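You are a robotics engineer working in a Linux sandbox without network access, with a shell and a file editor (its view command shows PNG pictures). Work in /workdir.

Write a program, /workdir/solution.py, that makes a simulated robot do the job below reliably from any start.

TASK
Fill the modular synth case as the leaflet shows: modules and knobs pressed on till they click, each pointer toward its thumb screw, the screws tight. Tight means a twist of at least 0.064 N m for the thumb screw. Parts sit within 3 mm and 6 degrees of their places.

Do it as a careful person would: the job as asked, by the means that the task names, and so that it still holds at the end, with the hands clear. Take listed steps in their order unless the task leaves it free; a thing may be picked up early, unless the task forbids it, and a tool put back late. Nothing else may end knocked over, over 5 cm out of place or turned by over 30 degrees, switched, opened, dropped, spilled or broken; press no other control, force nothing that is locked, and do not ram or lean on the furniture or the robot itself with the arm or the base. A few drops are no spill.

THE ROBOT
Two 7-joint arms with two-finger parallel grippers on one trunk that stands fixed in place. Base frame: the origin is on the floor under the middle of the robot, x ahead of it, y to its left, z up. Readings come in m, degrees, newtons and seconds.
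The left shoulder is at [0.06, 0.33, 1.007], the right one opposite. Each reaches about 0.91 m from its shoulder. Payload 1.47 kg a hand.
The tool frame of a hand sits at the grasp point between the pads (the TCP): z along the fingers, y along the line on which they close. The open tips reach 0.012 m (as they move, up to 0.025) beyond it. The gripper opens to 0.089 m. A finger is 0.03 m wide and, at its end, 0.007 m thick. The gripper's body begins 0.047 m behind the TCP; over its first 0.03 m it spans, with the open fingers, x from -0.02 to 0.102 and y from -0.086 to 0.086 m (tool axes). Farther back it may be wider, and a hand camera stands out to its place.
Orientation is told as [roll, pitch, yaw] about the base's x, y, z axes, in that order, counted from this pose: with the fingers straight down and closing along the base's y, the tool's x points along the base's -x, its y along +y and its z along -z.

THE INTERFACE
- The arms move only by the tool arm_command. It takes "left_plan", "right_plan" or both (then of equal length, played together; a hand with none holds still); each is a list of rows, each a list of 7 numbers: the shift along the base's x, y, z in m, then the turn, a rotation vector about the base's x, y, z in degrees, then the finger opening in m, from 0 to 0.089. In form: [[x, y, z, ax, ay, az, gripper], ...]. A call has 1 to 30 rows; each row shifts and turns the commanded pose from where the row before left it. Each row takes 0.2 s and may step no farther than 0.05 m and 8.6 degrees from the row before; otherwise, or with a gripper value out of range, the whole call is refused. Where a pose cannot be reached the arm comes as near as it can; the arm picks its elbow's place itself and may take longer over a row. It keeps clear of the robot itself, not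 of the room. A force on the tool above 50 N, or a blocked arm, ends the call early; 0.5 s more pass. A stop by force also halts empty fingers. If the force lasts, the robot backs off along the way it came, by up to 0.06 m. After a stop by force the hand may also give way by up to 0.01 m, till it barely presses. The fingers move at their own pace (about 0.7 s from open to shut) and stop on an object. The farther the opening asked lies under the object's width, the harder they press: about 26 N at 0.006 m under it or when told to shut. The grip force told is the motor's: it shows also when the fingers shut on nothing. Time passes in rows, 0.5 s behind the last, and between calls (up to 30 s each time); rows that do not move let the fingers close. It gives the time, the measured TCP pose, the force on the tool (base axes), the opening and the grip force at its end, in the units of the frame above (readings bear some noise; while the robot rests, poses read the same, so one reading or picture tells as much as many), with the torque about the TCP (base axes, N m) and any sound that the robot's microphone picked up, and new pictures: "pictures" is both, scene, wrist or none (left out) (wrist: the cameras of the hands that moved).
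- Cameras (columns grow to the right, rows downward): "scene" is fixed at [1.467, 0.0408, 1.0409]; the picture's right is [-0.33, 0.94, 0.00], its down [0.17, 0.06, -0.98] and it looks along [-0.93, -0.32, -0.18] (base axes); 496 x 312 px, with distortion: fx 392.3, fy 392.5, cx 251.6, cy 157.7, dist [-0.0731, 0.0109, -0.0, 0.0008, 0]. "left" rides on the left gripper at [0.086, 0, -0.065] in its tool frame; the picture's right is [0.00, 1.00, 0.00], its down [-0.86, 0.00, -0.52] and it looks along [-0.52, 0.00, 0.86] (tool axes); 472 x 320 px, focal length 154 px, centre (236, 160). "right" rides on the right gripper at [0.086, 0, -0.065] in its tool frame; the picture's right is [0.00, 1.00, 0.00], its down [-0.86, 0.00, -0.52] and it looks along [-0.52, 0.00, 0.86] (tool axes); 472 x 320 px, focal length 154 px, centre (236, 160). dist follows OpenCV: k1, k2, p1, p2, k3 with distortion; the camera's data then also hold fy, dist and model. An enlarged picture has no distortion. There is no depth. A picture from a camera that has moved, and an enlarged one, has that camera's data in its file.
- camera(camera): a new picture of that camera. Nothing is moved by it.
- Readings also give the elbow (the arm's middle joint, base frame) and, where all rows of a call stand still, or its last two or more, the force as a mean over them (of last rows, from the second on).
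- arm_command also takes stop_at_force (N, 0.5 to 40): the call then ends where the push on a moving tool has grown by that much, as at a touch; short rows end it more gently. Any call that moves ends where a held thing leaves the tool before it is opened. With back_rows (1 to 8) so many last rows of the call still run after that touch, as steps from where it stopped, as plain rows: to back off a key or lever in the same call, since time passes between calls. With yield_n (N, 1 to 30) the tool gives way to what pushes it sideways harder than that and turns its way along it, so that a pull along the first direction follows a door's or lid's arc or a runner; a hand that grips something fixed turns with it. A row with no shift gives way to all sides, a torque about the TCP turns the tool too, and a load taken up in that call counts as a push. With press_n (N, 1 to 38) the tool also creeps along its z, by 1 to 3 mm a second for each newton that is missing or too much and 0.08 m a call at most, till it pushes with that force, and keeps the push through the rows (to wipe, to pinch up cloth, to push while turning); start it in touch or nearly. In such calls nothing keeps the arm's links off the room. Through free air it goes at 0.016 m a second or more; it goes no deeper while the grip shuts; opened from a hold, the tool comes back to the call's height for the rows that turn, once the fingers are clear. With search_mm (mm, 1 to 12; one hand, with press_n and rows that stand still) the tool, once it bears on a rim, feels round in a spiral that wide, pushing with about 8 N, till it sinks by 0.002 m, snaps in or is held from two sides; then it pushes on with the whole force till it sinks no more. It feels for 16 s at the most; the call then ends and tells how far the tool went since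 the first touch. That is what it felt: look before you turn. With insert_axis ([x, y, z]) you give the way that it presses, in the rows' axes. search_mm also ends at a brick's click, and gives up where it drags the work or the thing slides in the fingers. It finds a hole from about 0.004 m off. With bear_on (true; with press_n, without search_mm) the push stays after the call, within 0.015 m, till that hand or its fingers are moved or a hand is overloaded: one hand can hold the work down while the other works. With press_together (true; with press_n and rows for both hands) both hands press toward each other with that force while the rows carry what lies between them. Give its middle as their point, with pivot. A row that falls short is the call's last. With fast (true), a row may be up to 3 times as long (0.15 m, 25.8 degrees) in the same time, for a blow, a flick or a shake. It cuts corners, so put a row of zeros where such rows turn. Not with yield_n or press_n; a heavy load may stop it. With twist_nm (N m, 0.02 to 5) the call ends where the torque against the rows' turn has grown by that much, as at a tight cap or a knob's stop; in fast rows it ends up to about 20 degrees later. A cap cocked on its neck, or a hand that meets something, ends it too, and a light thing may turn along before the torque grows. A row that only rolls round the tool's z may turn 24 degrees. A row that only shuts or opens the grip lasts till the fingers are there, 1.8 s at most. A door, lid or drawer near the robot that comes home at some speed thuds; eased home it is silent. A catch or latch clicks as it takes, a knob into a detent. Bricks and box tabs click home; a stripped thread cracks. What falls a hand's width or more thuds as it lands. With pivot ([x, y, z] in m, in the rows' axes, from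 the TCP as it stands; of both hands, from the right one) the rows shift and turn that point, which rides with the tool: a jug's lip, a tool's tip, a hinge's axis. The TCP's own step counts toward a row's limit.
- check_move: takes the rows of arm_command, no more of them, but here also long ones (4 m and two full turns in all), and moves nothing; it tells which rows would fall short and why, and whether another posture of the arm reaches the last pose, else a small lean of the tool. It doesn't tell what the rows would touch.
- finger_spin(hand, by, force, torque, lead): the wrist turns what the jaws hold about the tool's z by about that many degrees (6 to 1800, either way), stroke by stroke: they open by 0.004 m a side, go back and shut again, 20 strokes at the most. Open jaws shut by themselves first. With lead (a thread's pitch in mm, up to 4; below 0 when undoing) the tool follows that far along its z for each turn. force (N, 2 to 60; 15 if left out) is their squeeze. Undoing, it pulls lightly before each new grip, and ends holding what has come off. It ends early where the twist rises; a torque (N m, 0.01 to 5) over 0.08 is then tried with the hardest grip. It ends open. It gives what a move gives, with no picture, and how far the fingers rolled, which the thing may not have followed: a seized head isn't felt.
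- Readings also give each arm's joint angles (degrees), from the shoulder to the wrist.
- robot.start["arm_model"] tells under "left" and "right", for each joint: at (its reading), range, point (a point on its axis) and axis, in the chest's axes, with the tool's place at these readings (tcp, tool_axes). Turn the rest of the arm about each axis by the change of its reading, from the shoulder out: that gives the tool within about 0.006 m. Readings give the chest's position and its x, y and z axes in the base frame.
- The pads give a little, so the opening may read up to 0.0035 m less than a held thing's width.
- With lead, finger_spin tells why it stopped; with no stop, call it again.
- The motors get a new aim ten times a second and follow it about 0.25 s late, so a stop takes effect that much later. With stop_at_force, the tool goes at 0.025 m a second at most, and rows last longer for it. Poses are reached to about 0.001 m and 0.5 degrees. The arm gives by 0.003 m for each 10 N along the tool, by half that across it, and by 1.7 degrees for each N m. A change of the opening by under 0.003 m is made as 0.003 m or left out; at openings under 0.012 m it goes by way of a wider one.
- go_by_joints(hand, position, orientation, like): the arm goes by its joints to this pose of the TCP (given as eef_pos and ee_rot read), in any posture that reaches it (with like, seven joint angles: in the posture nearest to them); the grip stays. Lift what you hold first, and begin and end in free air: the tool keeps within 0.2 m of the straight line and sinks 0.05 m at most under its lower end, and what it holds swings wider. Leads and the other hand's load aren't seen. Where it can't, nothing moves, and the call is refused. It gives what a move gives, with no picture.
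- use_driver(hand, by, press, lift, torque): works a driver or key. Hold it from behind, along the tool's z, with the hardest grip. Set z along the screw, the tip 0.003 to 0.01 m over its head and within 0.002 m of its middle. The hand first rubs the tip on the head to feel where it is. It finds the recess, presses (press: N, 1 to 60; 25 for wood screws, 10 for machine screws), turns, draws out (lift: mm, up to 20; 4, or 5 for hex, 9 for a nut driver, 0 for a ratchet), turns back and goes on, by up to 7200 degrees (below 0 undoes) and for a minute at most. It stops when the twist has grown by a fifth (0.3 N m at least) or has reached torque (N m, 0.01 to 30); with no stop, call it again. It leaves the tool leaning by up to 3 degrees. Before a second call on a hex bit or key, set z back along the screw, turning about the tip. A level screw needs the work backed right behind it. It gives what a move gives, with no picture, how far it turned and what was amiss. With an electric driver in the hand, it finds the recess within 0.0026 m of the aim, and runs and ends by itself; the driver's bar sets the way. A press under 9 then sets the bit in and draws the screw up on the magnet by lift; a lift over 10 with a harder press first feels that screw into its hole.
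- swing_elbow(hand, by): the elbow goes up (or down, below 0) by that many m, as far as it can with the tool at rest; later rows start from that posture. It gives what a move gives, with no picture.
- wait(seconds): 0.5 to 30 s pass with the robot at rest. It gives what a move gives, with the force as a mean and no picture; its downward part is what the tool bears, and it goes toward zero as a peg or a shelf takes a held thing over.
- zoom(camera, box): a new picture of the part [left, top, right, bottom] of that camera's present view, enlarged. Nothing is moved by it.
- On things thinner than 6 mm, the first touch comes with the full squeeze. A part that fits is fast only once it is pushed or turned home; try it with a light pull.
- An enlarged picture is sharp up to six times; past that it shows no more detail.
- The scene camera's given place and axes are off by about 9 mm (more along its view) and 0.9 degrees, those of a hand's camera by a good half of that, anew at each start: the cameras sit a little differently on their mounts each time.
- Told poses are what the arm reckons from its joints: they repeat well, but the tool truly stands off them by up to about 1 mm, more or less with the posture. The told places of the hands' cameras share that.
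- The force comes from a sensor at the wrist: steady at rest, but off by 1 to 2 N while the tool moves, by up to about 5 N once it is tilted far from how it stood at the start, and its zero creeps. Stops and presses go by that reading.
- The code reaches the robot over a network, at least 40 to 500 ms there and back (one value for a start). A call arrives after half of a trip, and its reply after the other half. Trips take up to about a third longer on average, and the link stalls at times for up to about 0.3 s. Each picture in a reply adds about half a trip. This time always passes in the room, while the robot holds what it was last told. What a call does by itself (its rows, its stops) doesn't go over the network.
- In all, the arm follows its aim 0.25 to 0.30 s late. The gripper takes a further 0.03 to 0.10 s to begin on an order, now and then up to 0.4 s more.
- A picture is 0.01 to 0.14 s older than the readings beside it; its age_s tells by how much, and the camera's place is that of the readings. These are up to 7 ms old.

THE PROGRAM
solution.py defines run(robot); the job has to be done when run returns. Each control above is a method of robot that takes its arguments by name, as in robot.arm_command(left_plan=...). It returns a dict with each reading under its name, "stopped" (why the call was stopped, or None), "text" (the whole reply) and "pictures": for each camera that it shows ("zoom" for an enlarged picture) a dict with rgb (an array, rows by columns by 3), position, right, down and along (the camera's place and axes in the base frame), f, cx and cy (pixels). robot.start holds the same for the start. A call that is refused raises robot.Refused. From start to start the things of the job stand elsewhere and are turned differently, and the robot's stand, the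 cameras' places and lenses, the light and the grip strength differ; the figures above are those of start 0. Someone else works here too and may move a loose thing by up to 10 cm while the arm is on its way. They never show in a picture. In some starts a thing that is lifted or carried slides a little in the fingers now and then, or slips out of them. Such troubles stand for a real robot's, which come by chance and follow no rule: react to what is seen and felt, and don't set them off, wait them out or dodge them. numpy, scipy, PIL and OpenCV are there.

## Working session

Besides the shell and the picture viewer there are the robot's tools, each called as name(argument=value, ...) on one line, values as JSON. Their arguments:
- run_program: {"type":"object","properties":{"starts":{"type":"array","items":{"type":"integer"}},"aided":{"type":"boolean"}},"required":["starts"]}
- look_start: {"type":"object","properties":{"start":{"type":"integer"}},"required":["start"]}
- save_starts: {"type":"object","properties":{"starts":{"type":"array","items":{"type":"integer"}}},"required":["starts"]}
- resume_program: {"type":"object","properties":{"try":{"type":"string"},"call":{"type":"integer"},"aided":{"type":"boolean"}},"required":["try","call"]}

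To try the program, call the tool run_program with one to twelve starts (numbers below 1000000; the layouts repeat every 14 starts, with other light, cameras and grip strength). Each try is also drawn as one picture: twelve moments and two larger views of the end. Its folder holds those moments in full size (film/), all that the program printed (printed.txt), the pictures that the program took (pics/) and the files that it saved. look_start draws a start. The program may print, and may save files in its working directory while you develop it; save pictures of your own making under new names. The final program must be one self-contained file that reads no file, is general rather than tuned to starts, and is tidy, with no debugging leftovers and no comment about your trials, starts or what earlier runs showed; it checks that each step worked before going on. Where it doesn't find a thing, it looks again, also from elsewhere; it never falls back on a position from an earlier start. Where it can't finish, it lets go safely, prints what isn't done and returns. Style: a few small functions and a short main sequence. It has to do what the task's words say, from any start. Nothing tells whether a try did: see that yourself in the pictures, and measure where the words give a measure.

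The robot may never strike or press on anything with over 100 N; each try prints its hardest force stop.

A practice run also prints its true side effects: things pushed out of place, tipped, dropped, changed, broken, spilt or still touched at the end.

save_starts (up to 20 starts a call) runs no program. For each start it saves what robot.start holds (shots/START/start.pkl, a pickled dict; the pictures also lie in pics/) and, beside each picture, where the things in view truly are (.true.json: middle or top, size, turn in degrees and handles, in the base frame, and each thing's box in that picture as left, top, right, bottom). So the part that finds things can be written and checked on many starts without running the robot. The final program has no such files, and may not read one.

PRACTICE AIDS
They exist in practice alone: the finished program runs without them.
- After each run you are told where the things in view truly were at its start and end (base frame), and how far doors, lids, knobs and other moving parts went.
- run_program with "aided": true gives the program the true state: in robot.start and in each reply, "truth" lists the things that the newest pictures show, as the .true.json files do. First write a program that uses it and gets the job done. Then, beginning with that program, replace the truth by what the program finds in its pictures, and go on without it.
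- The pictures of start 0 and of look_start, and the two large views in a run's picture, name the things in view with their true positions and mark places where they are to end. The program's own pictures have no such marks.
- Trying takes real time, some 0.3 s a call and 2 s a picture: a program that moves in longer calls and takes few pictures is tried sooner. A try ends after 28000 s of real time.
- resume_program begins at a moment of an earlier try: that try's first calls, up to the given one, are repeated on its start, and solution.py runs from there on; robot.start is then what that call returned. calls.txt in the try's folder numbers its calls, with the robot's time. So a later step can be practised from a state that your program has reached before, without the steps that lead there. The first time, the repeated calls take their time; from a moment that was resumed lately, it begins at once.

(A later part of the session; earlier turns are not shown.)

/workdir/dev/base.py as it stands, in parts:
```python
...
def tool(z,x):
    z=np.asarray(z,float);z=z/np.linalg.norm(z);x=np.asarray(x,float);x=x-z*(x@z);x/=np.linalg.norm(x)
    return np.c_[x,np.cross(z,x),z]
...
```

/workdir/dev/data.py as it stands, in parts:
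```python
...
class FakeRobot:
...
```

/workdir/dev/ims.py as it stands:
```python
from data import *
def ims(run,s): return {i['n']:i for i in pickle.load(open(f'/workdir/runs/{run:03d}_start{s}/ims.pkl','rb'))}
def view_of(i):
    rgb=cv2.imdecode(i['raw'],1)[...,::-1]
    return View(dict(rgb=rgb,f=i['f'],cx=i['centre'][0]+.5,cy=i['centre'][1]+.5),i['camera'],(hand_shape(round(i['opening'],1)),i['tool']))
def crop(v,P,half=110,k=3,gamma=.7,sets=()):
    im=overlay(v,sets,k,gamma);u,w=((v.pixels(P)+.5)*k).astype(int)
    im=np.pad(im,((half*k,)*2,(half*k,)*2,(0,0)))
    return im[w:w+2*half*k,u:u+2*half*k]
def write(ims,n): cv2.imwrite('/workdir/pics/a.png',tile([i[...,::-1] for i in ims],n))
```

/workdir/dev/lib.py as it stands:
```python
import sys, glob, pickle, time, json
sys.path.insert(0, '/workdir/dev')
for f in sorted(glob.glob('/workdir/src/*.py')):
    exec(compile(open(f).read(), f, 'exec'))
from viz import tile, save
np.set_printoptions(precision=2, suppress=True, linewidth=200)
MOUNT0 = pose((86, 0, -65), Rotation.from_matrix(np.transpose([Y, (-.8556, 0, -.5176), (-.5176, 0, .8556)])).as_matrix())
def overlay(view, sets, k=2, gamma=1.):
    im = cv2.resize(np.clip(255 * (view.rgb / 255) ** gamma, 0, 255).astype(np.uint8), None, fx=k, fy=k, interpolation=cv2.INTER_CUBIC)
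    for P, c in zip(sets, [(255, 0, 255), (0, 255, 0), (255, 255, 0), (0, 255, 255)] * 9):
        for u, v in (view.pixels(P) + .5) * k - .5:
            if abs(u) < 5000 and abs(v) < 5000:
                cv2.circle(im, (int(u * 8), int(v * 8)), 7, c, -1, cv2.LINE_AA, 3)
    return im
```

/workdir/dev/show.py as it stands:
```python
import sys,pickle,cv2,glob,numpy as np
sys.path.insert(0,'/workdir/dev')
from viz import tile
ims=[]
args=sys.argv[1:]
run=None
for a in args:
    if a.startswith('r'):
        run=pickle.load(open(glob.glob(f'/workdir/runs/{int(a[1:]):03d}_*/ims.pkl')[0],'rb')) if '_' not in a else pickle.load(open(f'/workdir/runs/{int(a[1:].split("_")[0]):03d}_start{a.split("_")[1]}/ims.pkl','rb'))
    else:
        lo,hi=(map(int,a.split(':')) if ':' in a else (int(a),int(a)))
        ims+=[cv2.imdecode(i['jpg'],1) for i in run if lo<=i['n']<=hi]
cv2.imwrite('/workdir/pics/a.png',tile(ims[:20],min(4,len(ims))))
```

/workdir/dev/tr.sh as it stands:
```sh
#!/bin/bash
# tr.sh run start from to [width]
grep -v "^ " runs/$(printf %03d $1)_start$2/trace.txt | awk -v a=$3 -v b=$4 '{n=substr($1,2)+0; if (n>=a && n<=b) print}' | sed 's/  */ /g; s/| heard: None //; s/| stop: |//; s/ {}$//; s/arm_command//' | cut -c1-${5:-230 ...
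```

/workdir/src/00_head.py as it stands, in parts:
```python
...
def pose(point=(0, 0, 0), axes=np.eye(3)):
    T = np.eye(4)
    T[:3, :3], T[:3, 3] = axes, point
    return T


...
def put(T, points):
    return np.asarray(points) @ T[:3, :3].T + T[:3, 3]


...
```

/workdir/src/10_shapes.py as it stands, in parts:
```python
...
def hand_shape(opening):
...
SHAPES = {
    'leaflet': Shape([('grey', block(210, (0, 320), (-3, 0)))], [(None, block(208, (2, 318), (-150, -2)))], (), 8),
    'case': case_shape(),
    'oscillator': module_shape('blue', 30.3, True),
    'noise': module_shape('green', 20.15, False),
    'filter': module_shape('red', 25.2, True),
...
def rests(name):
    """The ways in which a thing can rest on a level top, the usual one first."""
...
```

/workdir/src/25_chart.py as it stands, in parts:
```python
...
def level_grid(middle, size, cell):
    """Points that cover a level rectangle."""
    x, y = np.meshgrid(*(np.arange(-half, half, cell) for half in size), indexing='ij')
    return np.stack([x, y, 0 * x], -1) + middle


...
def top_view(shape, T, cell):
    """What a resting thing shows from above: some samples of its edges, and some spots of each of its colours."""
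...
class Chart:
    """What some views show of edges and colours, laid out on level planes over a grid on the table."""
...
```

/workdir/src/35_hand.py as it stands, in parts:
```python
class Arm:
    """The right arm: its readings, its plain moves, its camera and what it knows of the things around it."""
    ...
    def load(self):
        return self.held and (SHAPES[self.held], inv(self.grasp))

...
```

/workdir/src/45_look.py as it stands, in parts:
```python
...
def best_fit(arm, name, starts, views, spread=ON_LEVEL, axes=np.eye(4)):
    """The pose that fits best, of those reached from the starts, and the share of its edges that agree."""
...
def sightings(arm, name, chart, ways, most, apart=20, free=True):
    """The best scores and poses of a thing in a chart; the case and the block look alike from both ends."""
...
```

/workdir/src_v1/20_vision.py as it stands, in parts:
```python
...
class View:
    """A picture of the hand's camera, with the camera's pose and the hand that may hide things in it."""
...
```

```bash
cd /workdir && dev/tr.sh 19 5 20 140 200; python dev/show.py r19_5 1:20
```

```text
[27 t41] fit 1 case 0.89 [ 700.4 -209.5 751.6] d 
[27 t41] snap_on oscillator q [ 40. -8. -0. 113. -0. 65. 0.]
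[27 t41] locate case q [ 40. -8. -0. 113. -0. 65. 0.]
[29 t64] fit 2 case 0.98 [ 702. -209.4 751.4] d [ 1.6 0.1 -0.3 -0.2 0.2 0. ]
[29 t64] locate oscillator q [ 22. 15. -12. 116. 6. 34. -4.]
[31 t68] fit 3 oscillator 0.97 [ 557.7 -258.6 755.1] d [ 0.2 -1.1 -2. -0. 0. 1.7]
[31 t68] plan oscillator w12 c0.75 t0@-139 > t0@-86 case [ 687.9 -161.5 797.6] True 3.5s
[35 t77] fit 4 oscillator 0.83 [ 557.2 -258.3 755.5] d [-0.5 0.4 0.4 0.1 -0. 0. ]
[41 t87] fit 5 oscillator held 0.88 [ 707.6 -164.2 811.8] d [0. 0.1 0.6 0.1 0. 0.1]
[44 t90] fit 6 case 0.93 [ 701.9 -209.8 751.5] d [-0.1 -0.4 0.1 -0.2 -0.1 0. ]
[45 t90] fit 7 oscillator held 0.86 [ 707.1 -164.4 811.4] d [-0. 0. -0. -0. -0.1 0.1]
[48 t96] *  {'stop_at_force': 3} | stop: stopped in row 10 : touch F [3.0, 0.2, -4.6] T [0.14, -0.13, 0.01] p [0.6878, -0.1614, 0.8041] w 0.0119 q [12.9, 45.3, 3.3, 78.4, -3.5, 56.3, -65.5]
[49 t98] *  {'stop_at_force': 25} | stop: stopped in row 7 : touch | heard: snap F [0.2, -0.3, 0.1] T [0.01, 0.08, -0.01] p [0.6881, -0.1616, 0.7974] w 0.0119 q [12.7, 46.1, 3.5, 78.1, -3.5, 55.9, -65
[49 t98] let_go q [ 13. 46. 4. 78. -4. 56. -66.]
[50 t99] *  {'yield_n': 2} | stop: F [0.5, 0.0, 0.1] T [0.0, 0.08, 0.01] p [0.6881, -0.1616, 0.7974] w 0.0119 q [12.7, 46.1, 3.5, 78.1, -3.5, 55.9, -65.6]
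[52 t102] locate oscillator q [ 12. 44. 4. 78. -4. 59. -66.]
[55 t106] fit 8 oscillator 0.98 [ 707.2 -163.7 763. ] d [-0.8 0.6 -0.8 -0.2 -0.1 0. ]
[55 t106] snap_on noise q [ 22. 20. -8. 111. 5. 34. -3.]
[55 t106] locate case q [ 22. 20. -8. 111. 5. 34. -3.]
[57 t108] fit 9 case 0.98 [ 701.8 -209.3 751.3] d [-0.1 0.5 -0.2 0.2 0.1 0. ]
[57 t108] locate noise q [ 20. 15. -10. 116. 5. 34. -3.]
[59 t112] fit 10 noise 0.42 [ 959.8 -370. 749.4] d [ 4.8 -22.4 -1.4 0. 0. 0.1]
[61 t116] fit 11 noise 0.52 [ 958.9 -346.8 749.4] d [ 3.9 0.8 -1.5 0. -0. -0. ]
[61 t116] search noise q [ -6. 60. 5. 56. -3. 34. -62.]
[61 t116] survey q [ -6. 60. 5. 56. -3. 34. -62.]
[78 t152] fit 12 noise 0.33 [ 952.8 -338.9 749.4] d [-4.7 18.6 0. 0. -0. -0.1]
[80 t156] fit 13 noise 0.55 [ 959.5 -352.8 749.4] d [ 2. 4.7 0. -0. -0. -0.1]
[82 t159] fit 14 noise 0.35 [ 960.9 -356. 749.4] d [ 3.3 -18.5 0. -0. 0.1 -0.8]
[84 t163] fit 15 noise 0.51 [ 959.4 -360.1 749.4] d [ 1.9 -22.6 -0. -0. -0. 0.1]
[86 t167] fit 16 noise 0.40 [ 950.1 -400.1 749.4] d [ -7.5 -10.1 -0. 178.8 6.7 15.6]
[88 t171] fit 17 noise 0.33 [ 949.8 -380.6 749.4] d [ -7.7 9.4 0. 178.8 6.9 15.6]
[90 t175] fit 18 noise 0.36 [ 952.3 -288.4 749.4] d [-2.8 6.6 0. 0. -0. 0. ]
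[92 t179] fit 19 noise 0.46 [ 958.8 -287.6 749.3] d [ 3.7 7.4 -0.1 0. -0. 0.1]
[94 t183] fit 20 noise 0.47 [ 636.6 -224.5 789.2] d [ -8.5 0.5 0.1 -26.5 -168. -0. ]
[96 t187] fit 21 noise 0.51 [ 646.4 -216.3 789.2] d [ 1.4 8.7 0.1 103.8 -138. 10.9]
[96 t187] !! TROUBLE the noise was not found
[96 t187] recover q [ 4. 8. 2. 122. 1. 35. -65.]
[97 t189] let_go q [ 4. 8. 2. 122. 1. 35. -65.]
[98 t190] *  {'yield_n': 2} | stop: F [-0.4, -0.2, 0.4] T [0.01, -0.04, 0.01] p [0.5987, -0.2688, 0.9119] w 0.0211 q [4.3, 7.9, 1.9, 121.9, 1.4, 35.3, -64.8]
[100 t193] snap_on noise q [ 4. 6. 2. 120. 1. 39. -65.]
[100 t193] locate case q [ 4. 6. 2. 120. 1. 39. -65.]
[102 t196] fit 22 case 0.97 [ 702.2 -209.4 751.7] d [ 0.4 -0.1 0.4 -0. -0. -0.1]
[102 t196] locate noise q [ 13. 15. -2. 116. 2. 34. -2.]
[104 t199] fit 23 noise 0.46 [ 635.7 -250.5 789.2] d [ -9.3 -25.5 0.1 -25.6 -168.1 0. ]
[106 t203] fit 24 noise 0.50 [ 647. -216.2 789.2] d [ 2. 8.8 0.1 103.7 -138. 10.9]
[106 t203] search noise q [ 6. 8. 0. 122. 1. 35. -65.]
[106 t203] survey q [ 6. 8. 0. 122. 1. 35. -65.]
[123 t239] fit 25 noise 0.39 [ 960. -366.9 749.3] d [ 7.5 -14.4 -0.1 0. -0.1 -1.1]
[125 t243] fit 26 noise 0.51 [ 959.2 -349. 749.3] d [ 6.6 3.5 -0.1 -0. -0. -0.1]
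[127 t246] fit 27 noise 0.39 [ 961.9 -314.9 749.4] d [ 9.3 17.6 -0. 0. -0. -0.2]
[129 t250] fit 28 noise 0.51 [ 959.1 -344.9 749.4] d [ 6.6 -12.4 -0. -0. -0. -0. ]
[131 t254] fit 29 noise 0.42 [ 959.3 -379.3 749.5] d [ 6.7 -1.8 0.1 0. 0. 0. ]
[133 t258] fit 30 noise 0.56 [ 958.9 -379.1 749.3] d [ 6.4 -1.6 -0.1 0.1 -0. 0.2]
[133 t258] plan noise none
[133 t258] tow noise q [-10. 60. 8. 56. -8. 34. -59.]
[137 t270] !! TROUBLE the fingers missed the noise
[137 t270] recover q [-1. 90. -2. 32. 10. -2. -8.]
[138 t271] let_go q [-1. 90. -2. 32. 10. -2. -8.]
[139 t272] *  {'yield_n': 2} | stop: F [-0.4, 0.0, -0.3] T [-0.03, -0.08, 0.0] p [0.9358, -0.3683, 0.7839] w 0.0 q [-1.0, 89.8, -2.0, 32.0, 10.5, -2.1, -7.9]
```

View /workdir/pics/a.png

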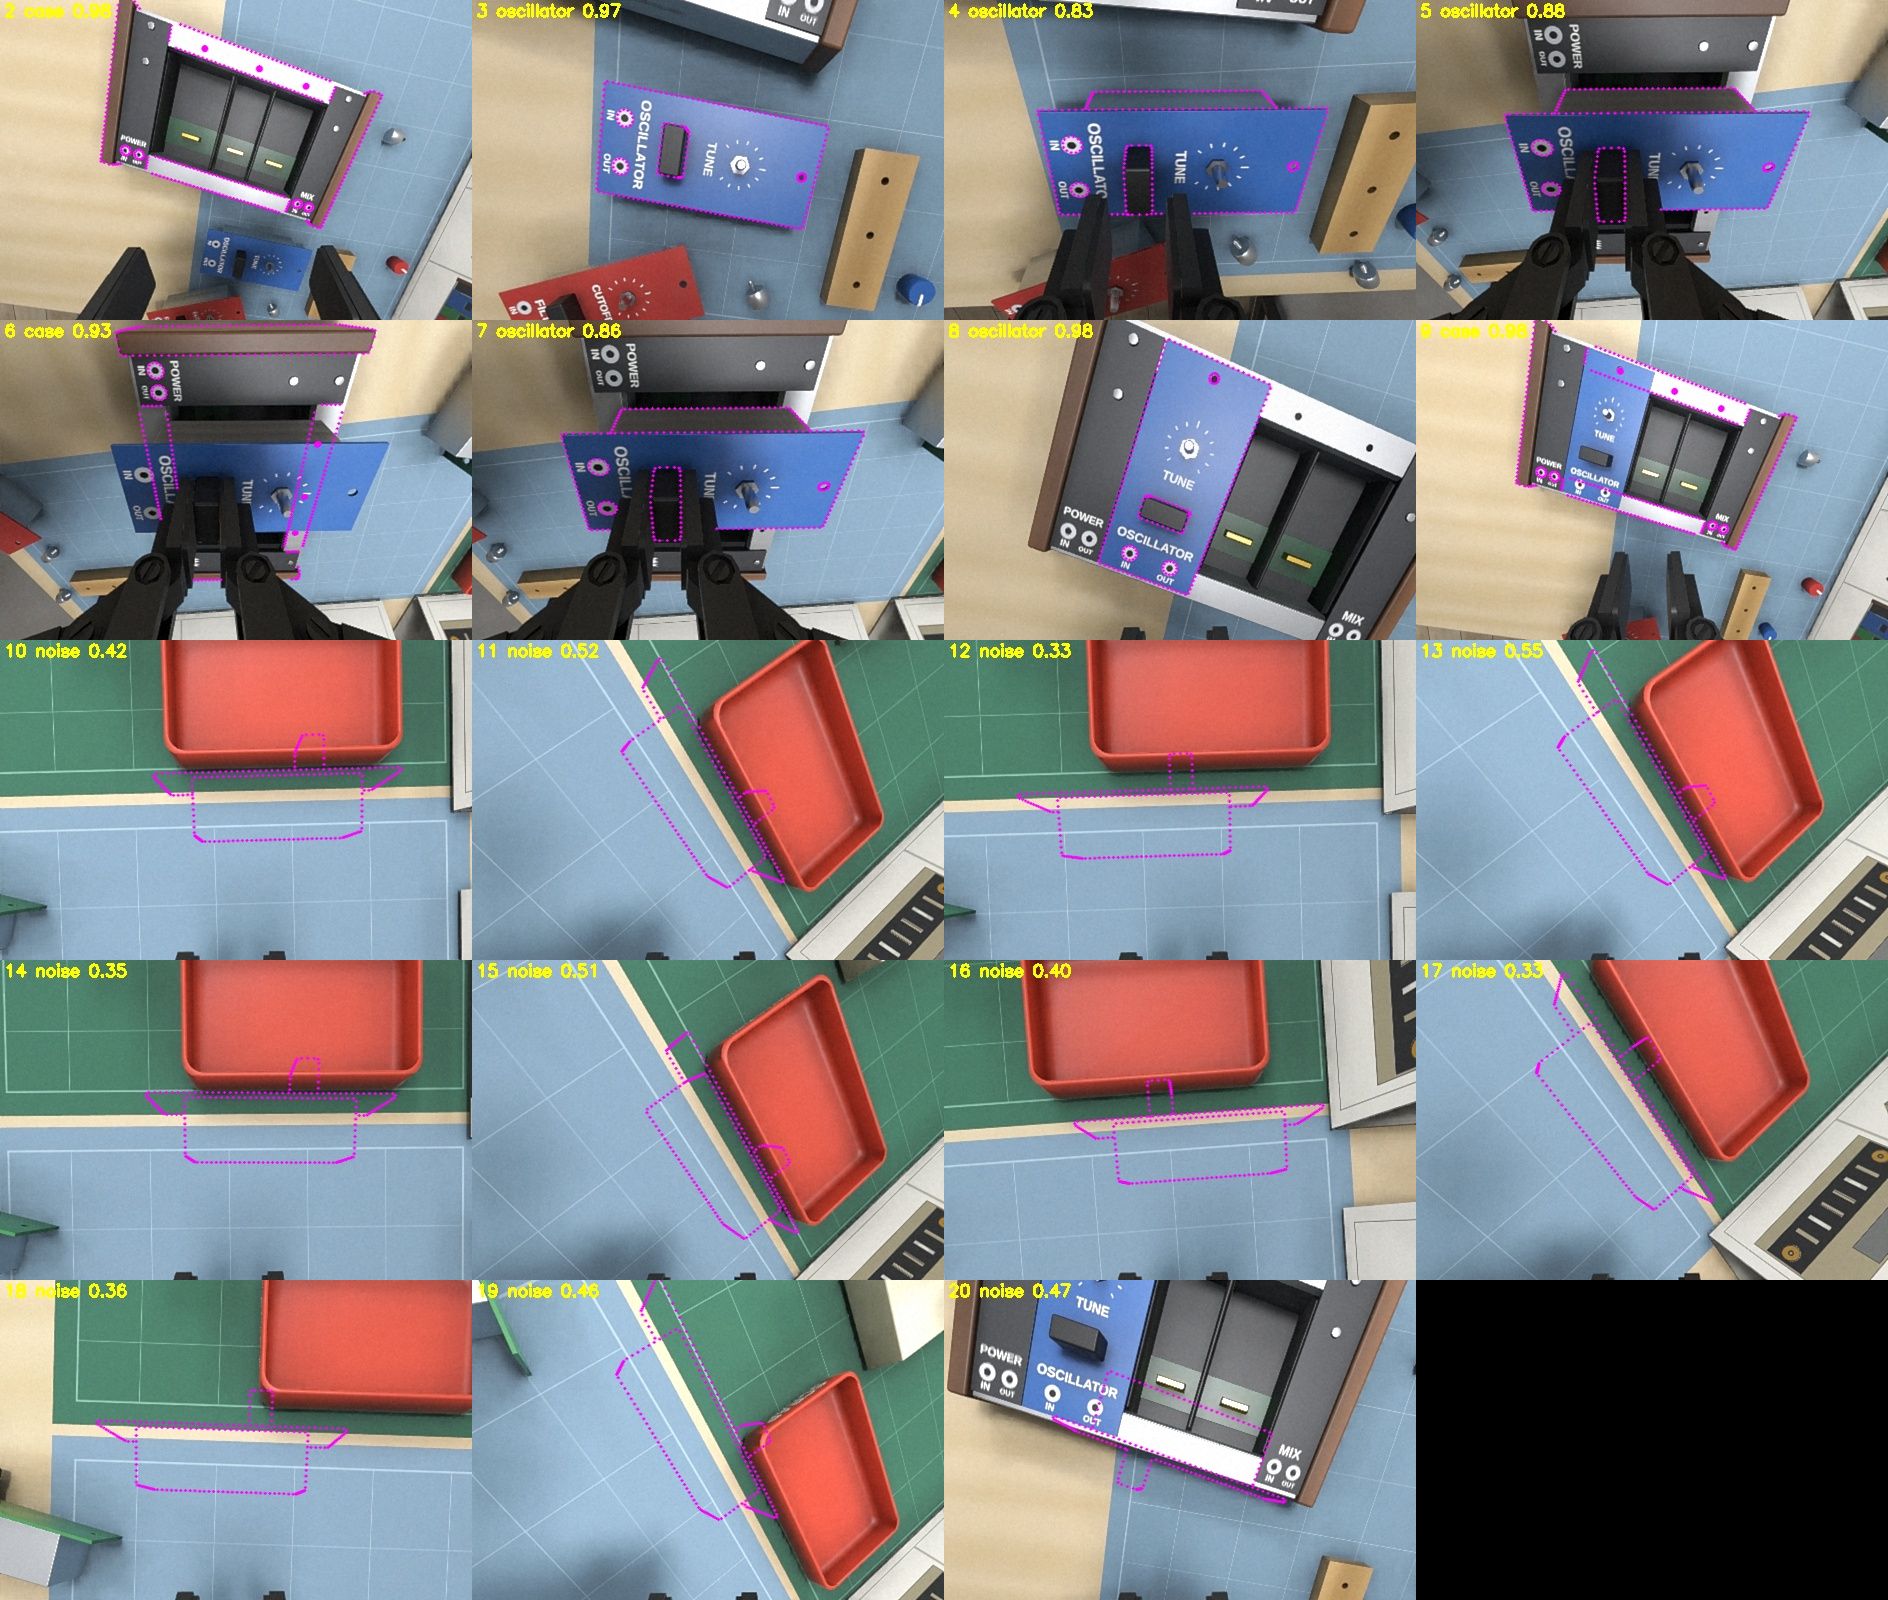

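```bash
cd /workdir && cat dev/t_lay.py dev/data.py dev/viz.py; ls runs/019_start5 runs/019_start5/pics | head -40; ls runs; cat runs/019_start5/pics/$(ls runs/019_start5/pics | grep json | sed -n 8p)
```

```text
from data import *
ims=[]
for s in range(14):
    arm=fake(s);P=arm.places
    d=[round(norm((put(P['case'],(x,56,0))-arm.linkage.shoulder)[:2])) for x in BAYS.values()]
    print(s,d,'case',P['case'][:2,3],round(heading(P['case'][:,0])),'block',P['block'][:2,3].round(),round(norm((P['block'][:3,3]-arm.linkage.shoulder)[:2])),[n for n in LOOSE if n not in P])
    im=plan_image(P);cv2.putText(im,str(s),(10,40),0,1.5,(0,0,0),3);ims.append(cv2.resize(im,None,fx=.52,fy=.52,interpolation=cv2.INTER_AREA))
ims+= [ims[0]*0+255]*2
cv2.imwrite('/workdir/pics/a.png',np.vstack([np.hstack(ims[i:i+4]) for i in range(0,16,4)])[...,::-1])
from lib import *
def truths(s):
    seen={}
    for c in ['scene','left','right']:
        for t in json.load(open(f'/workdir/shots/{s}/pics/000_{c}.true.json'))['things']:
            seen[(t['name'],tuple(t['centre']))]=t
    return list(seen.values())
def places_of(tr):
    P={'table':shift(z=730)};k=0
    for t in tr:
        c=np.array(t['centre'])*1000;n=t['name'];yaw=t['yaw']
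        if 'leaflet' in n:
            L=shift(*c[:2],730)@turn(Z,yaw)@shift(y=-97);P['leaflet']=L@turn(X,56);P['wall']=shift(*L[:3,3])@turn(Z,180)
        elif 'case' in n: P['case']=shift(*c[:2],730)@turn(Z,yaw)
        elif n.endswith('module'):
            if t['tilt']<10: P[n.split()[0]]=shift(*c[:2],730)@turn(Z,yaw)
            else: P[n.split()[0]]=shift(*c)@turn(Z,yaw)@turn(Y,-t['tilt'])@shift(z=-26)
        elif 'knob' in n: P[n]=shift(*c[:2],730)@turn(Z,yaw)
        elif n=='thumb screw':
            k+=1;P[f'screw {k}']=shift(*c)@turn(Z,yaw)@turn(Y,90)@shift(z=-2.5)
        elif n=='screw block': P['block']=shift(*c[:2],730)@turn(Z,yaw)
    return P
def load(s):
    f=glob.glob(f'/workdir/runs/01[23]_start{s}/log.pkl')[0]
    return pickle.load(open(f,'rb'))
def plan_image(P,extra=()):
    im=np.full((620,760,3),255,np.uint8)
    def px(p): return np.c_[240-p[:,1],980-p[:,0]].round().astype(np.int32)
    col={'case':(90,60,30),'oscillator':(0,0,255),'noise':(0,160,0),'filter':(255,0,0),'blue knob':(0,0,255),'red knob':(255,0,0),'block':(200,150,50),'leaflet':(150,150,150)}
    for r in (600,700,800): cv2.circle(im,(570,920),r,(220,220,220),1)
    cv2.line(im,(0,575),(760,575),(0,0,0),1)
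    for n,T in P.items():
        if n in('table','wall'): continue
        S=SHAPES[n]
        for F,h in zip(S.frames,S.halves):
            c=put(T@F,np.array(list(product(*zip(-h,h)))))
            cv2.polylines(im,[cv2.convexHull(px(c))],True,col.get(n,(0,0,0)),1,cv2.LINE_AA)
        if n in BAYS: cv2.circle(im,tuple(px(put(T,[(0,56,32)]))[0].tolist()),3,(0,0,0),-1)
        if n=='case':
            for x in BAYS.values(): cv2.circle(im,tuple(px(put(T,[(x,56,32)]))[0].tolist()),3,(0,0,0),-1)
    return im
def cal(D):
    L=[l for l in D['log'] if l['tag']=='fing'];M=L[0]['mount']
    views=[View(l,M,(hand_shape(l['opening']),np.eye(4))) for l in L]
    x,share=align(lambda x:[(v,v.hand[0],M@inv(M@twist(x)),[]) for v in views],[5]*3+[.3]*3,(12,8,8,4,4,2,2,1,1,.5,.5,.3,.3))
    return M@twist(x)
def views_of(D,M,tag):
    return [View(l,l['tool']@M,(hand_shape(round(l['opening'],1)),l['tool'])) for l in D['log'] if l['tag']==tag or l['tag'][0]==tag]
class FakeRobot:
    def __init__(s,n): s.start=pickle.load(open(f'/workdir/shots/{n}/start.pkl','rb'))
def fake(n):
    arm=Arm(FakeRobot(n));arm.places=places_of(truths(n));arm.grid=level_grid((680,-160,730),(330,440),2.5)
    arm.bench=ConvexHull(np.vstack([put(T,SHAPES[k].corners)[:,:2] for k,T in arm.places.items() if k not in('wall','table','leaflet')])).equations
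    return arm
def describe(arm,name,g,seat):
    G,w,c=[v[g] for v in grasps(name)];A=arm.places[name]@G;B=arm.places[seat[0]]@seat[1]@G
    tl=lambda T:round(np.degrees(np.arccos(np.clip(-T[2,2],-1,1))))
    return f'w{w:.0f} c{c:.1f} t{tl(A)}>{tl(B)}@{heading(B[:3,2]):.0f} {seat[0]}'
import numpy as np, cv2, pickle, sys
def proj(c,P):
    d=np.asarray(P)-c['position'];z=d@c['along']
    return np.stack([c['cx']+c['f']*(d@c['right'])/z,c['cy']+c['f']*(d@c['down'])/z],-1)
def rect(c,O,ex,ey,xr,yr,res,grid=.01,gain=1.0):
    xs=np.arange(xr[0],xr[1],res);ys=np.arange(yr[0],yr[1],res)
    X,Y=np.meshgrid(xs,ys)
    P=np.asarray(O)+X[...,None]*np.asarray(ex)+Y[...,None]*np.asarray(ey)
    uv=(proj(c,P)-.5).astype(np.float32)
    im=cv2.remap(c['rgb'],uv[...,0],uv[...,1],cv2.INTER_CUBIC)
    im=np.clip(255*(im/255.)**(1/gain),0,255).astype(np.uint8)
    if grid:
        ov=im.copy()
        for g in np.arange(np.ceil(xr[0]/grid),xr[1]/grid):
            u=int(round((g*grid-xr[0])/res));cv2.line(ov,(u,0),(u,len(ys)),(255,255,0),1)
        for g in np.arange(np.ceil(yr[0]/grid),yr[1]/grid):
            v=int(round((g*grid-yr[0])/res));cv2.line(ov,(0,v),(len(xs),v),(255,255,0),1)
        im=cv2.addWeighted(im,.75,ov,.25,0)
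        for g in np.arange(np.ceil(xr[0]/grid),xr[1]/grid):
            u=int(round((g*grid-xr[0])/res));cv2.putText(im,'%d'%round(g*grid*1000),(u-8,10),0,.33,(255,0,255),1)
        for g in np.arange(np.ceil(yr[0]/grid),yr[1]/grid):
            v=int(round((g*grid-yr[0])/res));cv2.putText(im,'%d'%round(g*grid*1000),(0,v+3),0,.33,(255,0,255),1)
    return im
def tile(ims,cols):
    h=max(i.shape[0] for i in ims);w=max(i.shape[1] for i in ims)
    rows=-(-len(ims)//cols);W=np.zeros((rows*h,cols*w,3),np.uint8)
    for k,i in enumerate(ims): W[k//cols*h:k//cols*h+i.shape[0],k%cols*w:k%cols*w+i.shape[1]]=i
    return W
def save(name,im): cv2.imwrite(name,im[...,::-1])
runs/019_start5:
calls.txt
film
film.png
ims.pkl
pics
printed.txt
solution.py
trace.txt

runs/019_start5/pics:
000_left.json
000_left.png
000_right.json
000_right.png
000_scene.json
000_scene.png
010_zoom.json
010_zoom.png
011_zoom.json
011_zoom.png
014_zoom.json
014_zoom.png
018_zoom.json
018_zoom.png
019_zoom.json
019_zoom.png
022_zoom.json
022_zoom.png
023_zoom.json
023_zoom.png
025_zoom.json
025_zoom.png
028_zoom.json
028_zoom.png
030_zoom.json
030_zoom.png
033_zoom.json
033_zoom.png
034_zoom.json
002_start9
003_start9
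004_start4
005_start5
006_start2
007_start4
008_start4
009_start4
010_start4
011_start4
012_start4
013_start0
013_start1
013_start10
013_start11
013_start12
013_start2
013_start3
013_start5
013_start6
013_start7
013_start8
013_start9
014_start1
014_start11
015_start11
015_start8
016_start11
016_start8
017_start12
017_start13
017_start2
017_start7
018_start2
019_start10
019_start12
019_start13
019_start4
019_start5
019_start9
{"position": [0.5773, -0.1328, 1.1405], "right": [0.3526, -0.9358, 0.0015], "down": [-0.8714, -0.3278, 0.3649], "along": [-0.341, -0.13, -0.931], "f": 290.6, "cx": 237.2, "cy": 302.6, "age_s": 0.042}
```

```bash
cd /workdir && cat dev/lib.py; cat > dev/surv.py <<'E'
from ims import *
import os
def cam_of(j):
    axes=Rotation.from_matrix(np.transpose([j['right'],j['down'],j['along']])).as_matrix()
    return pose(np.multiply(j['position'],1000),axes)
def surv(run,s,first=10,n=9):
    d=f'/workdir/runs/{run:03d}_start{s}/'
    I=ims(run,s);i=I[min(I)];M=inv(i['tool'])@i['camera']
    arm=Arm(FakeRobot(s)) if os.path.exists(f'/workdir/shots/{s}') else Arm(FakeRobot(0))
    M0=arm.mount
    fs=[f for f in sorted(glob.glob(d+'pics/*_zoom.json')) if int(os.path.basename(f).split('_')[0])>=first][:n]
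    views=[]
    for f in fs:
        j=json.load(open(f));tool=cam_of(j)@inv(M0);j['rgb']=cv2.imread(f[:-4]+'png')[...,::-1]
        views.append(View(j,tool@M,(hand_shape(88),tool)))
    arm.mount=M;arm.white=i['white'];arm.places=dict(i['places'])
    arm.grid=level_grid(arm.linkage.shoulder+(620,170,0),(330,440),2.5);arm.grid[...,2]=arm.places['table'][2,3]
    return arm,views
if __name__=='__main__':
    arm,views=surv(int(sys.argv[1]),int(sys.argv[2]),int(sys.argv[3]),int(sys.argv[4]))
    write([v.rgb.astype(np.uint8) for v in views],3)
E
head -30 runs/019_start5/calls.txt | cut -c1-100; cd dev; python surv.py 19 5 10 9
```

```text
import sys, glob, pickle, time, json
sys.path.insert(0, '/workdir/dev')
for f in sorted(glob.glob('/workdir/src/*.py')):
    exec(compile(open(f).read(), f, 'exec'))
from viz import tile, save
np.set_printoptions(precision=2, suppress=True, linewidth=200)
MOUNT0 = pose((86, 0, -65), Rotation.from_matrix(np.transpose([Y, (-.8556, 0, -.5176), (-.5176, 0, .8556)])).as_matrix())
def overlay(view, sets, k=2, gamma=1.):
    im = cv2.resize(np.clip(255 * (view.rgb / 255) ** gamma, 0, 255).astype(np.uint8), None, fx=k, fy=k, interpolation=cv2.INTER_CUBIC)
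    for P, c in zip(sets, [(255, 0, 255), (0, 255, 0), (255, 255, 0), (0, 255, 255)] * 9):
        for u, v in (view.pixels(P) + .5) * k - .5:
            if abs(u) < 5000 and abs(v) < 5000:
                cv2.circle(im, (int(u * 8), int(v * 8)), 7, c, -1, cv2.LINE_AA, 3)
    return im
1 3.8 s arm_command
2 6.0 s arm_command
3 12.8 s arm_command
4 16.1 s arm_command
5 18.0 s go_by_joints
6 18.9 s arm_command
7 19.1 s zoom
8 19.4 s zoom
9 21.0 s arm_command
10 22.1 s arm_command
11 22.3 s zoom
12 23.9 s arm_command
13 27.1 s arm_command
14 27.3 s zoom
15 27.5 s zoom
16 29.8 s arm_command
17 29.9 s zoom
18 30.2 s zoom
19 32.6 s arm_command
20 32.7 s zoom
21 35.4 s arm_command
22 35.5 s zoom
23 38.1 s arm_command
24 38.3 s zoom
25 40.7 s arm_command
26 40.9 s zoom
27 41.1 s zoom
28 64.2 s arm_command
29 64.4 s zoom
30 67.7 s arm_command
```

View /workdir/pics/a.png

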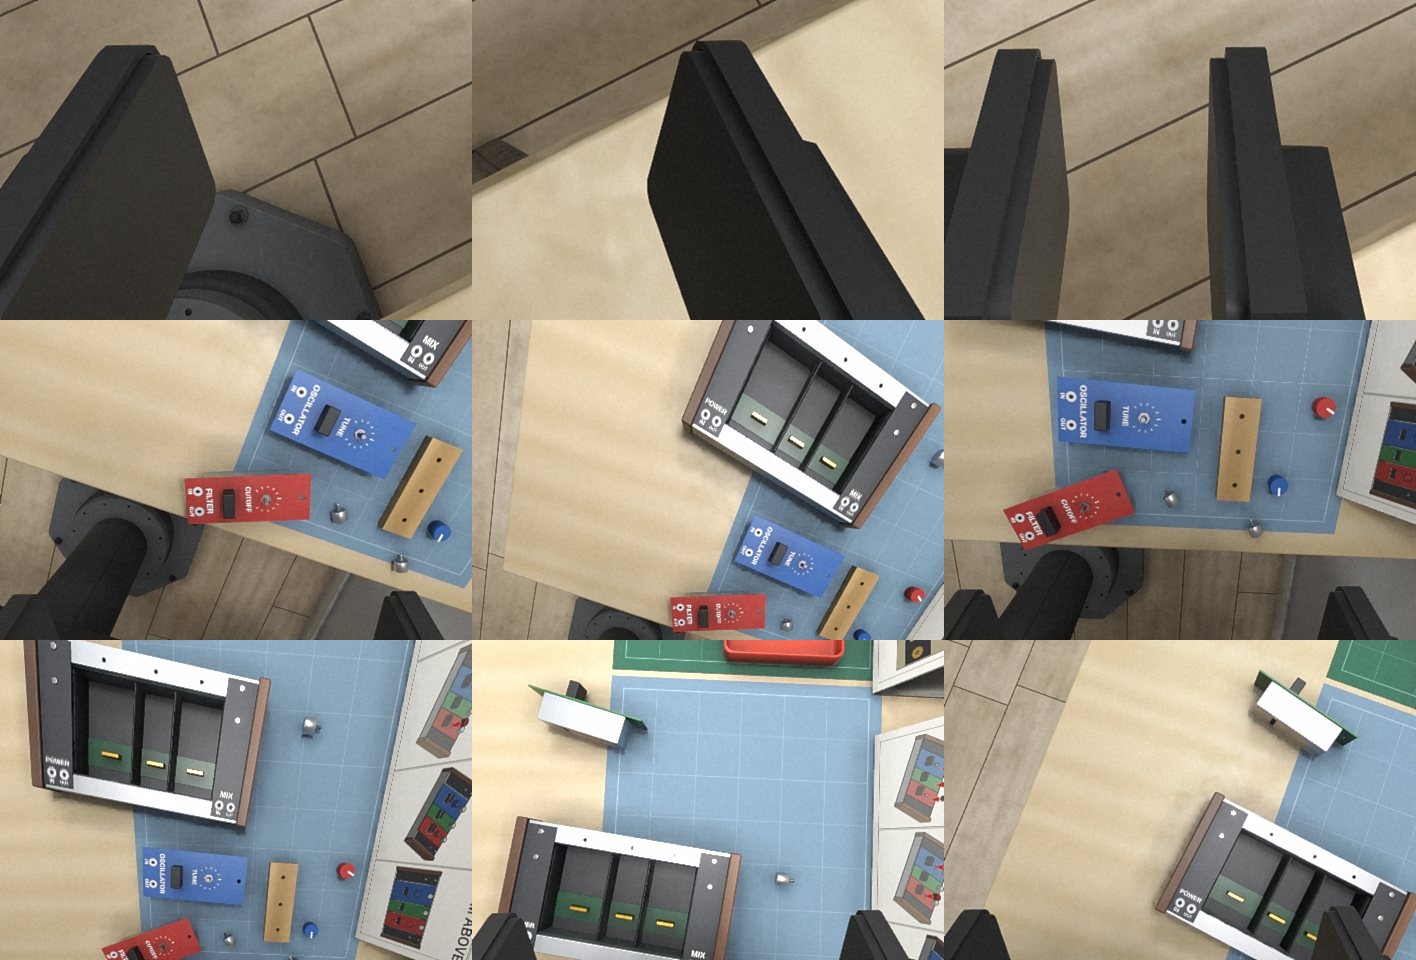

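```bash
cd /workdir/dev && cat > t1.py <<'E'
from surv import *
arm,views=surv(19,5,17,9)
print(len(views))
t=time.time();chart=Chart(views,arm.grid,arm.white);print(time.time()-t)
name='noise'
for k,r in enumerate(rests(name)):
    e,sp=top_view(SHAPES[name],r,2.5);print(k,len(e),{c:len(p) for c,p in sp.items()})
t=time.time()
for sc,T in sightings(arm,name,chart,rests(name),25):
    F,share=best_fit(arm,name,[T],views)
    print(round(sc,2),put(T,SHAPES[name].middle).round(),round(T[2,2],1),round(share,2),round(time.time()-t,1))
L=[chart.planes[z,c] for z in (4,8) for c in (2,5,6)]
write([np.dstack([(l[::-1,::-1]*255).clip(0,255).astype(np.uint8)]*3) for l in L],3)
E
python t1.py
```

```text
9
1.6446306705474854
0 80 {'green': 24, 'black': 24}
1 80 {'green': 24, 'grey': 24, 'black': 24}
2 80 {'green': 24, 'grey': 24, 'black': 24}
0.18 [ 953. -368.  749.] 0.1 0.42 3.0
0.17 [ 953. -348.  749.] 0.1 0.42 3.1
0.16 [ 953. -388.  749.] 0.1 0.44 3.3
0.15 [ 958. -328.  749.] 0.1 0.42 3.4
0.15 [ 960. -295.  749.] 0.1 0.4 3.6
0.14 [ 905. -160.  749.] 0.1 0.82 3.7
0.14 [ 958. -408.  749.] 0.1 0.47 3.8
0.14 [ 965. -485.  749.] 0.1 0.4 4.0
0.14 [ 915. -135.  749.] 0.1 0.5 4.1
0.12 [ 968. -515.  749.] 0.1 0.45 4.3
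0.12 [ 960. -428.  749.] 0.1 0.46 4.4
0.11 [ 975. -348.  749.] 0.1 0.6 4.6
0.1 [ 960. -450.  749.] 0.1 0.42 4.7
0.1 [ 618. -220.  749.] 0.1 0.39 4.9
0.1 [410. -25. 749.] 0.1 0.34 5.0
0.1 [410. -68. 749.] 0.1 0.35 5.2
0.1 [ 615. -245.  749.] 0.1 0.45 5.3
```

View /workdir/pics/a.png

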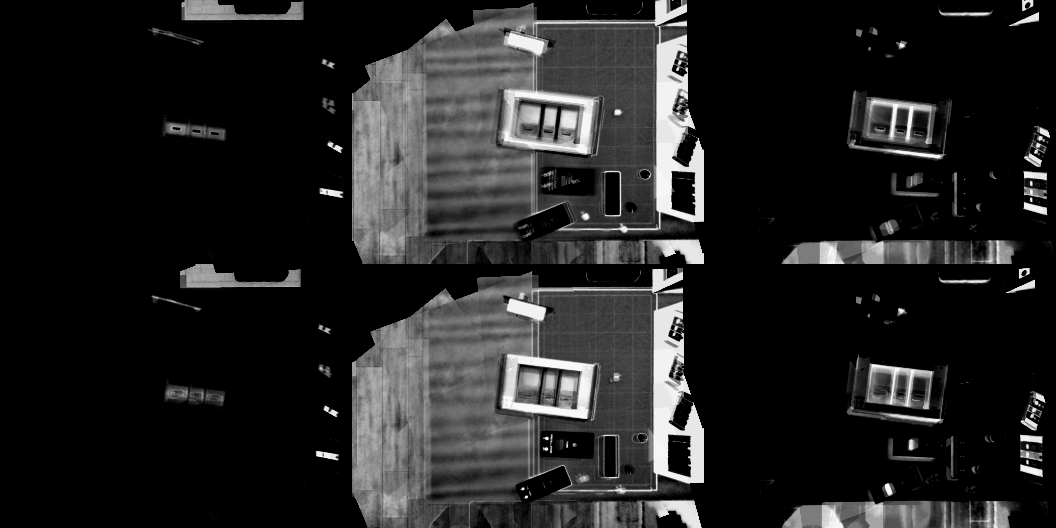

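```bash
cd /workdir && cat runs/019_start9/printed.txt | cut -c1-400; grep -n "fasten\|stand \|snap_on\|bring" runs/019_start9/trace.txt | cut -c1-60; cat runs/019_start10/printed.txt | cut -c1-600;  grep -n "fasten\|stand \|snap_on\|bring" runs/019_start10/trace.txt | cut -c1-60
```

```text
oscillator [-1.4 -0.4  0.2 -0.6  2.9  0.2]
noise [ 0.2 -0.  -0.4 -0.3 -0.4 -0.7]
filter [ 0.1  0.  -0.1 -0.6 -0.6 -0.3]
screw 1 short 9.4 [-0.5 -0.3  6.9 -0.  -1.1  0.7]
screw 1 end [-4.3  1.   3.5  0.2  0.7 10. ]
screw 1 [  67.6 -149.8  -33.8  -73.6  -67.4  -71.7]
screw 2 short 4.5 [ 0.2 -0.3  4.5  0.1 -0.1 -0.3]
screw 2 end [   1.2   -0.3    1.5    1.4   -0.5 -123. ]
screw 2 [   1.3   -0.4    1.4    0.9   -0.  -123.2]
screw 3 short 5.1 [ 0.4 -0.1  5.   0.1 -0.   0.1]
screw 3 end [   1.7   -0.5    1.8    0.3    0.6 -121.1]
screw 3 [   0.4   -0.5    1.7   -0.2    0.7 -121. ]
blue knob [ 0.1  0.8 -5.9 -0.2 -0.   2.5]
red knob [-0.5 -0.9 -7.7  0.   0.3  2.3]
troubles: ['[37] the oscillator is no longer where it was', '[245] the block is no longer where it was', '[249] a move was stopped in row 21 : the held thing left the tool'] clock 1256.0 calls 550
4:[27 t39] snap_on oscillator q [ 40.  -8.  -1. 113.  -0.  6
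15:[41 t82] snap_on oscillator q [ 24.  14. -14. 122.   4.  
36:[87 t170] snap_on noise q [ 5. 29. -2. 96.  1. 39. -1.]
69:[150 t280] snap_on filter q [  8.  21.  -5. 110.   3.  35
86:[177 t326] stand screw 1 q [  4.  13.  -0. 121.  -0.  31.
100:[205 t372] stand screw 2 q [ 32.  47. -11. 102. -58.  83
128:[253 t466] stand screw 2 q [ 10.  28.  16. 108. -37.  74
156:[319 t594] stand screw 3 q [ -62.   32.   24.  135.   71
181:[367 t683] bring_case q [ 36.  43. -10. 108. -55.  84. 1
190:[383 t709] fasten screw 1 q [ -8.  16.  13. 115.  -6.  3
216:[437 t828] fasten screw 2 q [ -0.  47. -15.  76.  15.  4
233:[466 t1002] fasten screw 3 q [  1.  18.  -2. 114.   1.  
250:[493 t1171] snap_on blue knob q [  4.  11.  -5. 125.   2
265:[522 t1213] snap_on red knob q [  4.  27.  -1. 100.   0.
oscillator [-0.   0.7 -0.2 -0.1 -0.7 -0.3]
noise [ 0.1  0.1 -0.8  0.2 -0.6  0.3]
filter [ 1.1  0.7 -0.4  0.2 -0.6  0.2]
screw 1 short 5.3 [0.8 0.1 5.2 0.1 0.1 0.2]
screw 1 end [ 0.8 -0.4  0.3  0.2  1.2  6.7]
screw 1 [ 0.8  0.1  0.6  0.1  0.6 96.4]
screw 2 short 4.6 [-0.2 -0.8  4.5  0.2 -0.1 -0.1]
screw 2 end [  -0.4   -1.4    0.2    1.    -1.7 -116.8]
screw 2 [  1.   -0.6   0.4  -0.3  -1.4 -26.8]
screw 3 short 4.4 [ 0.8  0.3  4.3  0.4  0.3 -0. ]
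screw 3 end [-0.5  2.9 -0.9 -0.7  0.1  9.3]
EXC Trouble('no grasp takes the screw 3 there')
troubles: ['[112] no grasp takes the screw 1 there', '[176] a move was stopped in row 9 : the held thing left the tool', '[399] the screw 3 was not found', '[429] no grasp takes the screw 3 there', '[473] the screw 3 was not found', '[518] the screw 3 was not found', '[552] no grasp takes the screw 3 there', '[560] no grasp takes the screw 3 there', '[568] no grasp takes the screw 3 there'] clock 1456.3 calls 568
4:[27 t41] snap_on oscillator q [ 39.  -8.   0. 112.   0.  6
20:[54 t107] snap_on noise q [ 22.  26.  -8. 102.   5.  37. 
36:[82 t154] snap_on filter q [ 16.  26.  -4. 102.   3.  38.
52:[108 t198] stand screw 1 q [ 10.  27.  -2. 100.   2.  38.
62:[116 t218] stand screw 1 q [ -5. -19. -11. 159.  -7.  24.
76:[140 t256] stand screw 2 q [ 28.  47.  -6. 101. -60.  86.
99:[180 t332] stand screw 2 q [ 32.  28.  -6. 106. -23.  64.
117:[226 t409] stand screw 3 q [ 34.  43. -11. 109. -57.  82
132:[251 t453] bring_case q [ 28.  41.  -2. 114. -59.  88. 1
142:[268 t485] fasten screw 1 q [ 15.  13.  -0. 118.   0.  3
160:[298 t672] fasten screw 2 q [ 12.  27.   6. 102.  -4.  3
177:[325 t845] fasten screw 3 q [  9.  27.   5. 102.  -4.  3
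217:[403 t1130] fasten screw 3 q [-28. -11.  -3. 152.   2.  
218:[403 t1130] stand screw 3 q [-28. -11.  -3. 152.   2.  2
234:[433 t1183] fasten screw 3 q [ -3.   6.   8. 126.  -2.  
235:[433 t1183] stand screw 3 q [ -3.   6.   8. 126.  -2.  3
258:[477 t1271] fasten screw 3 q [-14.  71.   3.  32.  -2.  
259:[477 t1271] stand screw 3 q [-14.  71.   3.  32.  -2.  4
283:[522 t1370] fasten screw 3 q [-29. -11.  -2. 152.   2.  
284:[522 t1370] stand screw 3 q [-29. -11.  -2. 152.   2.  2
303:[556 t1441] fasten screw 3 q [ -2.   6.   8. 126.  -1.  
304:[556 t1441] stand screw 3 q [ -2.   6.   8. 126.  -1.  3
314:[564 t1451] fasten screw 3 q [ -2.   7.   7. 125.  -1.  
315:[564 t1451] stand screw 3 q [ -2.   7.   7. 125.  -1.  3
327:    insist(arm, fasten, name)
336:  File "solution.py", line 1160, in fasten
```

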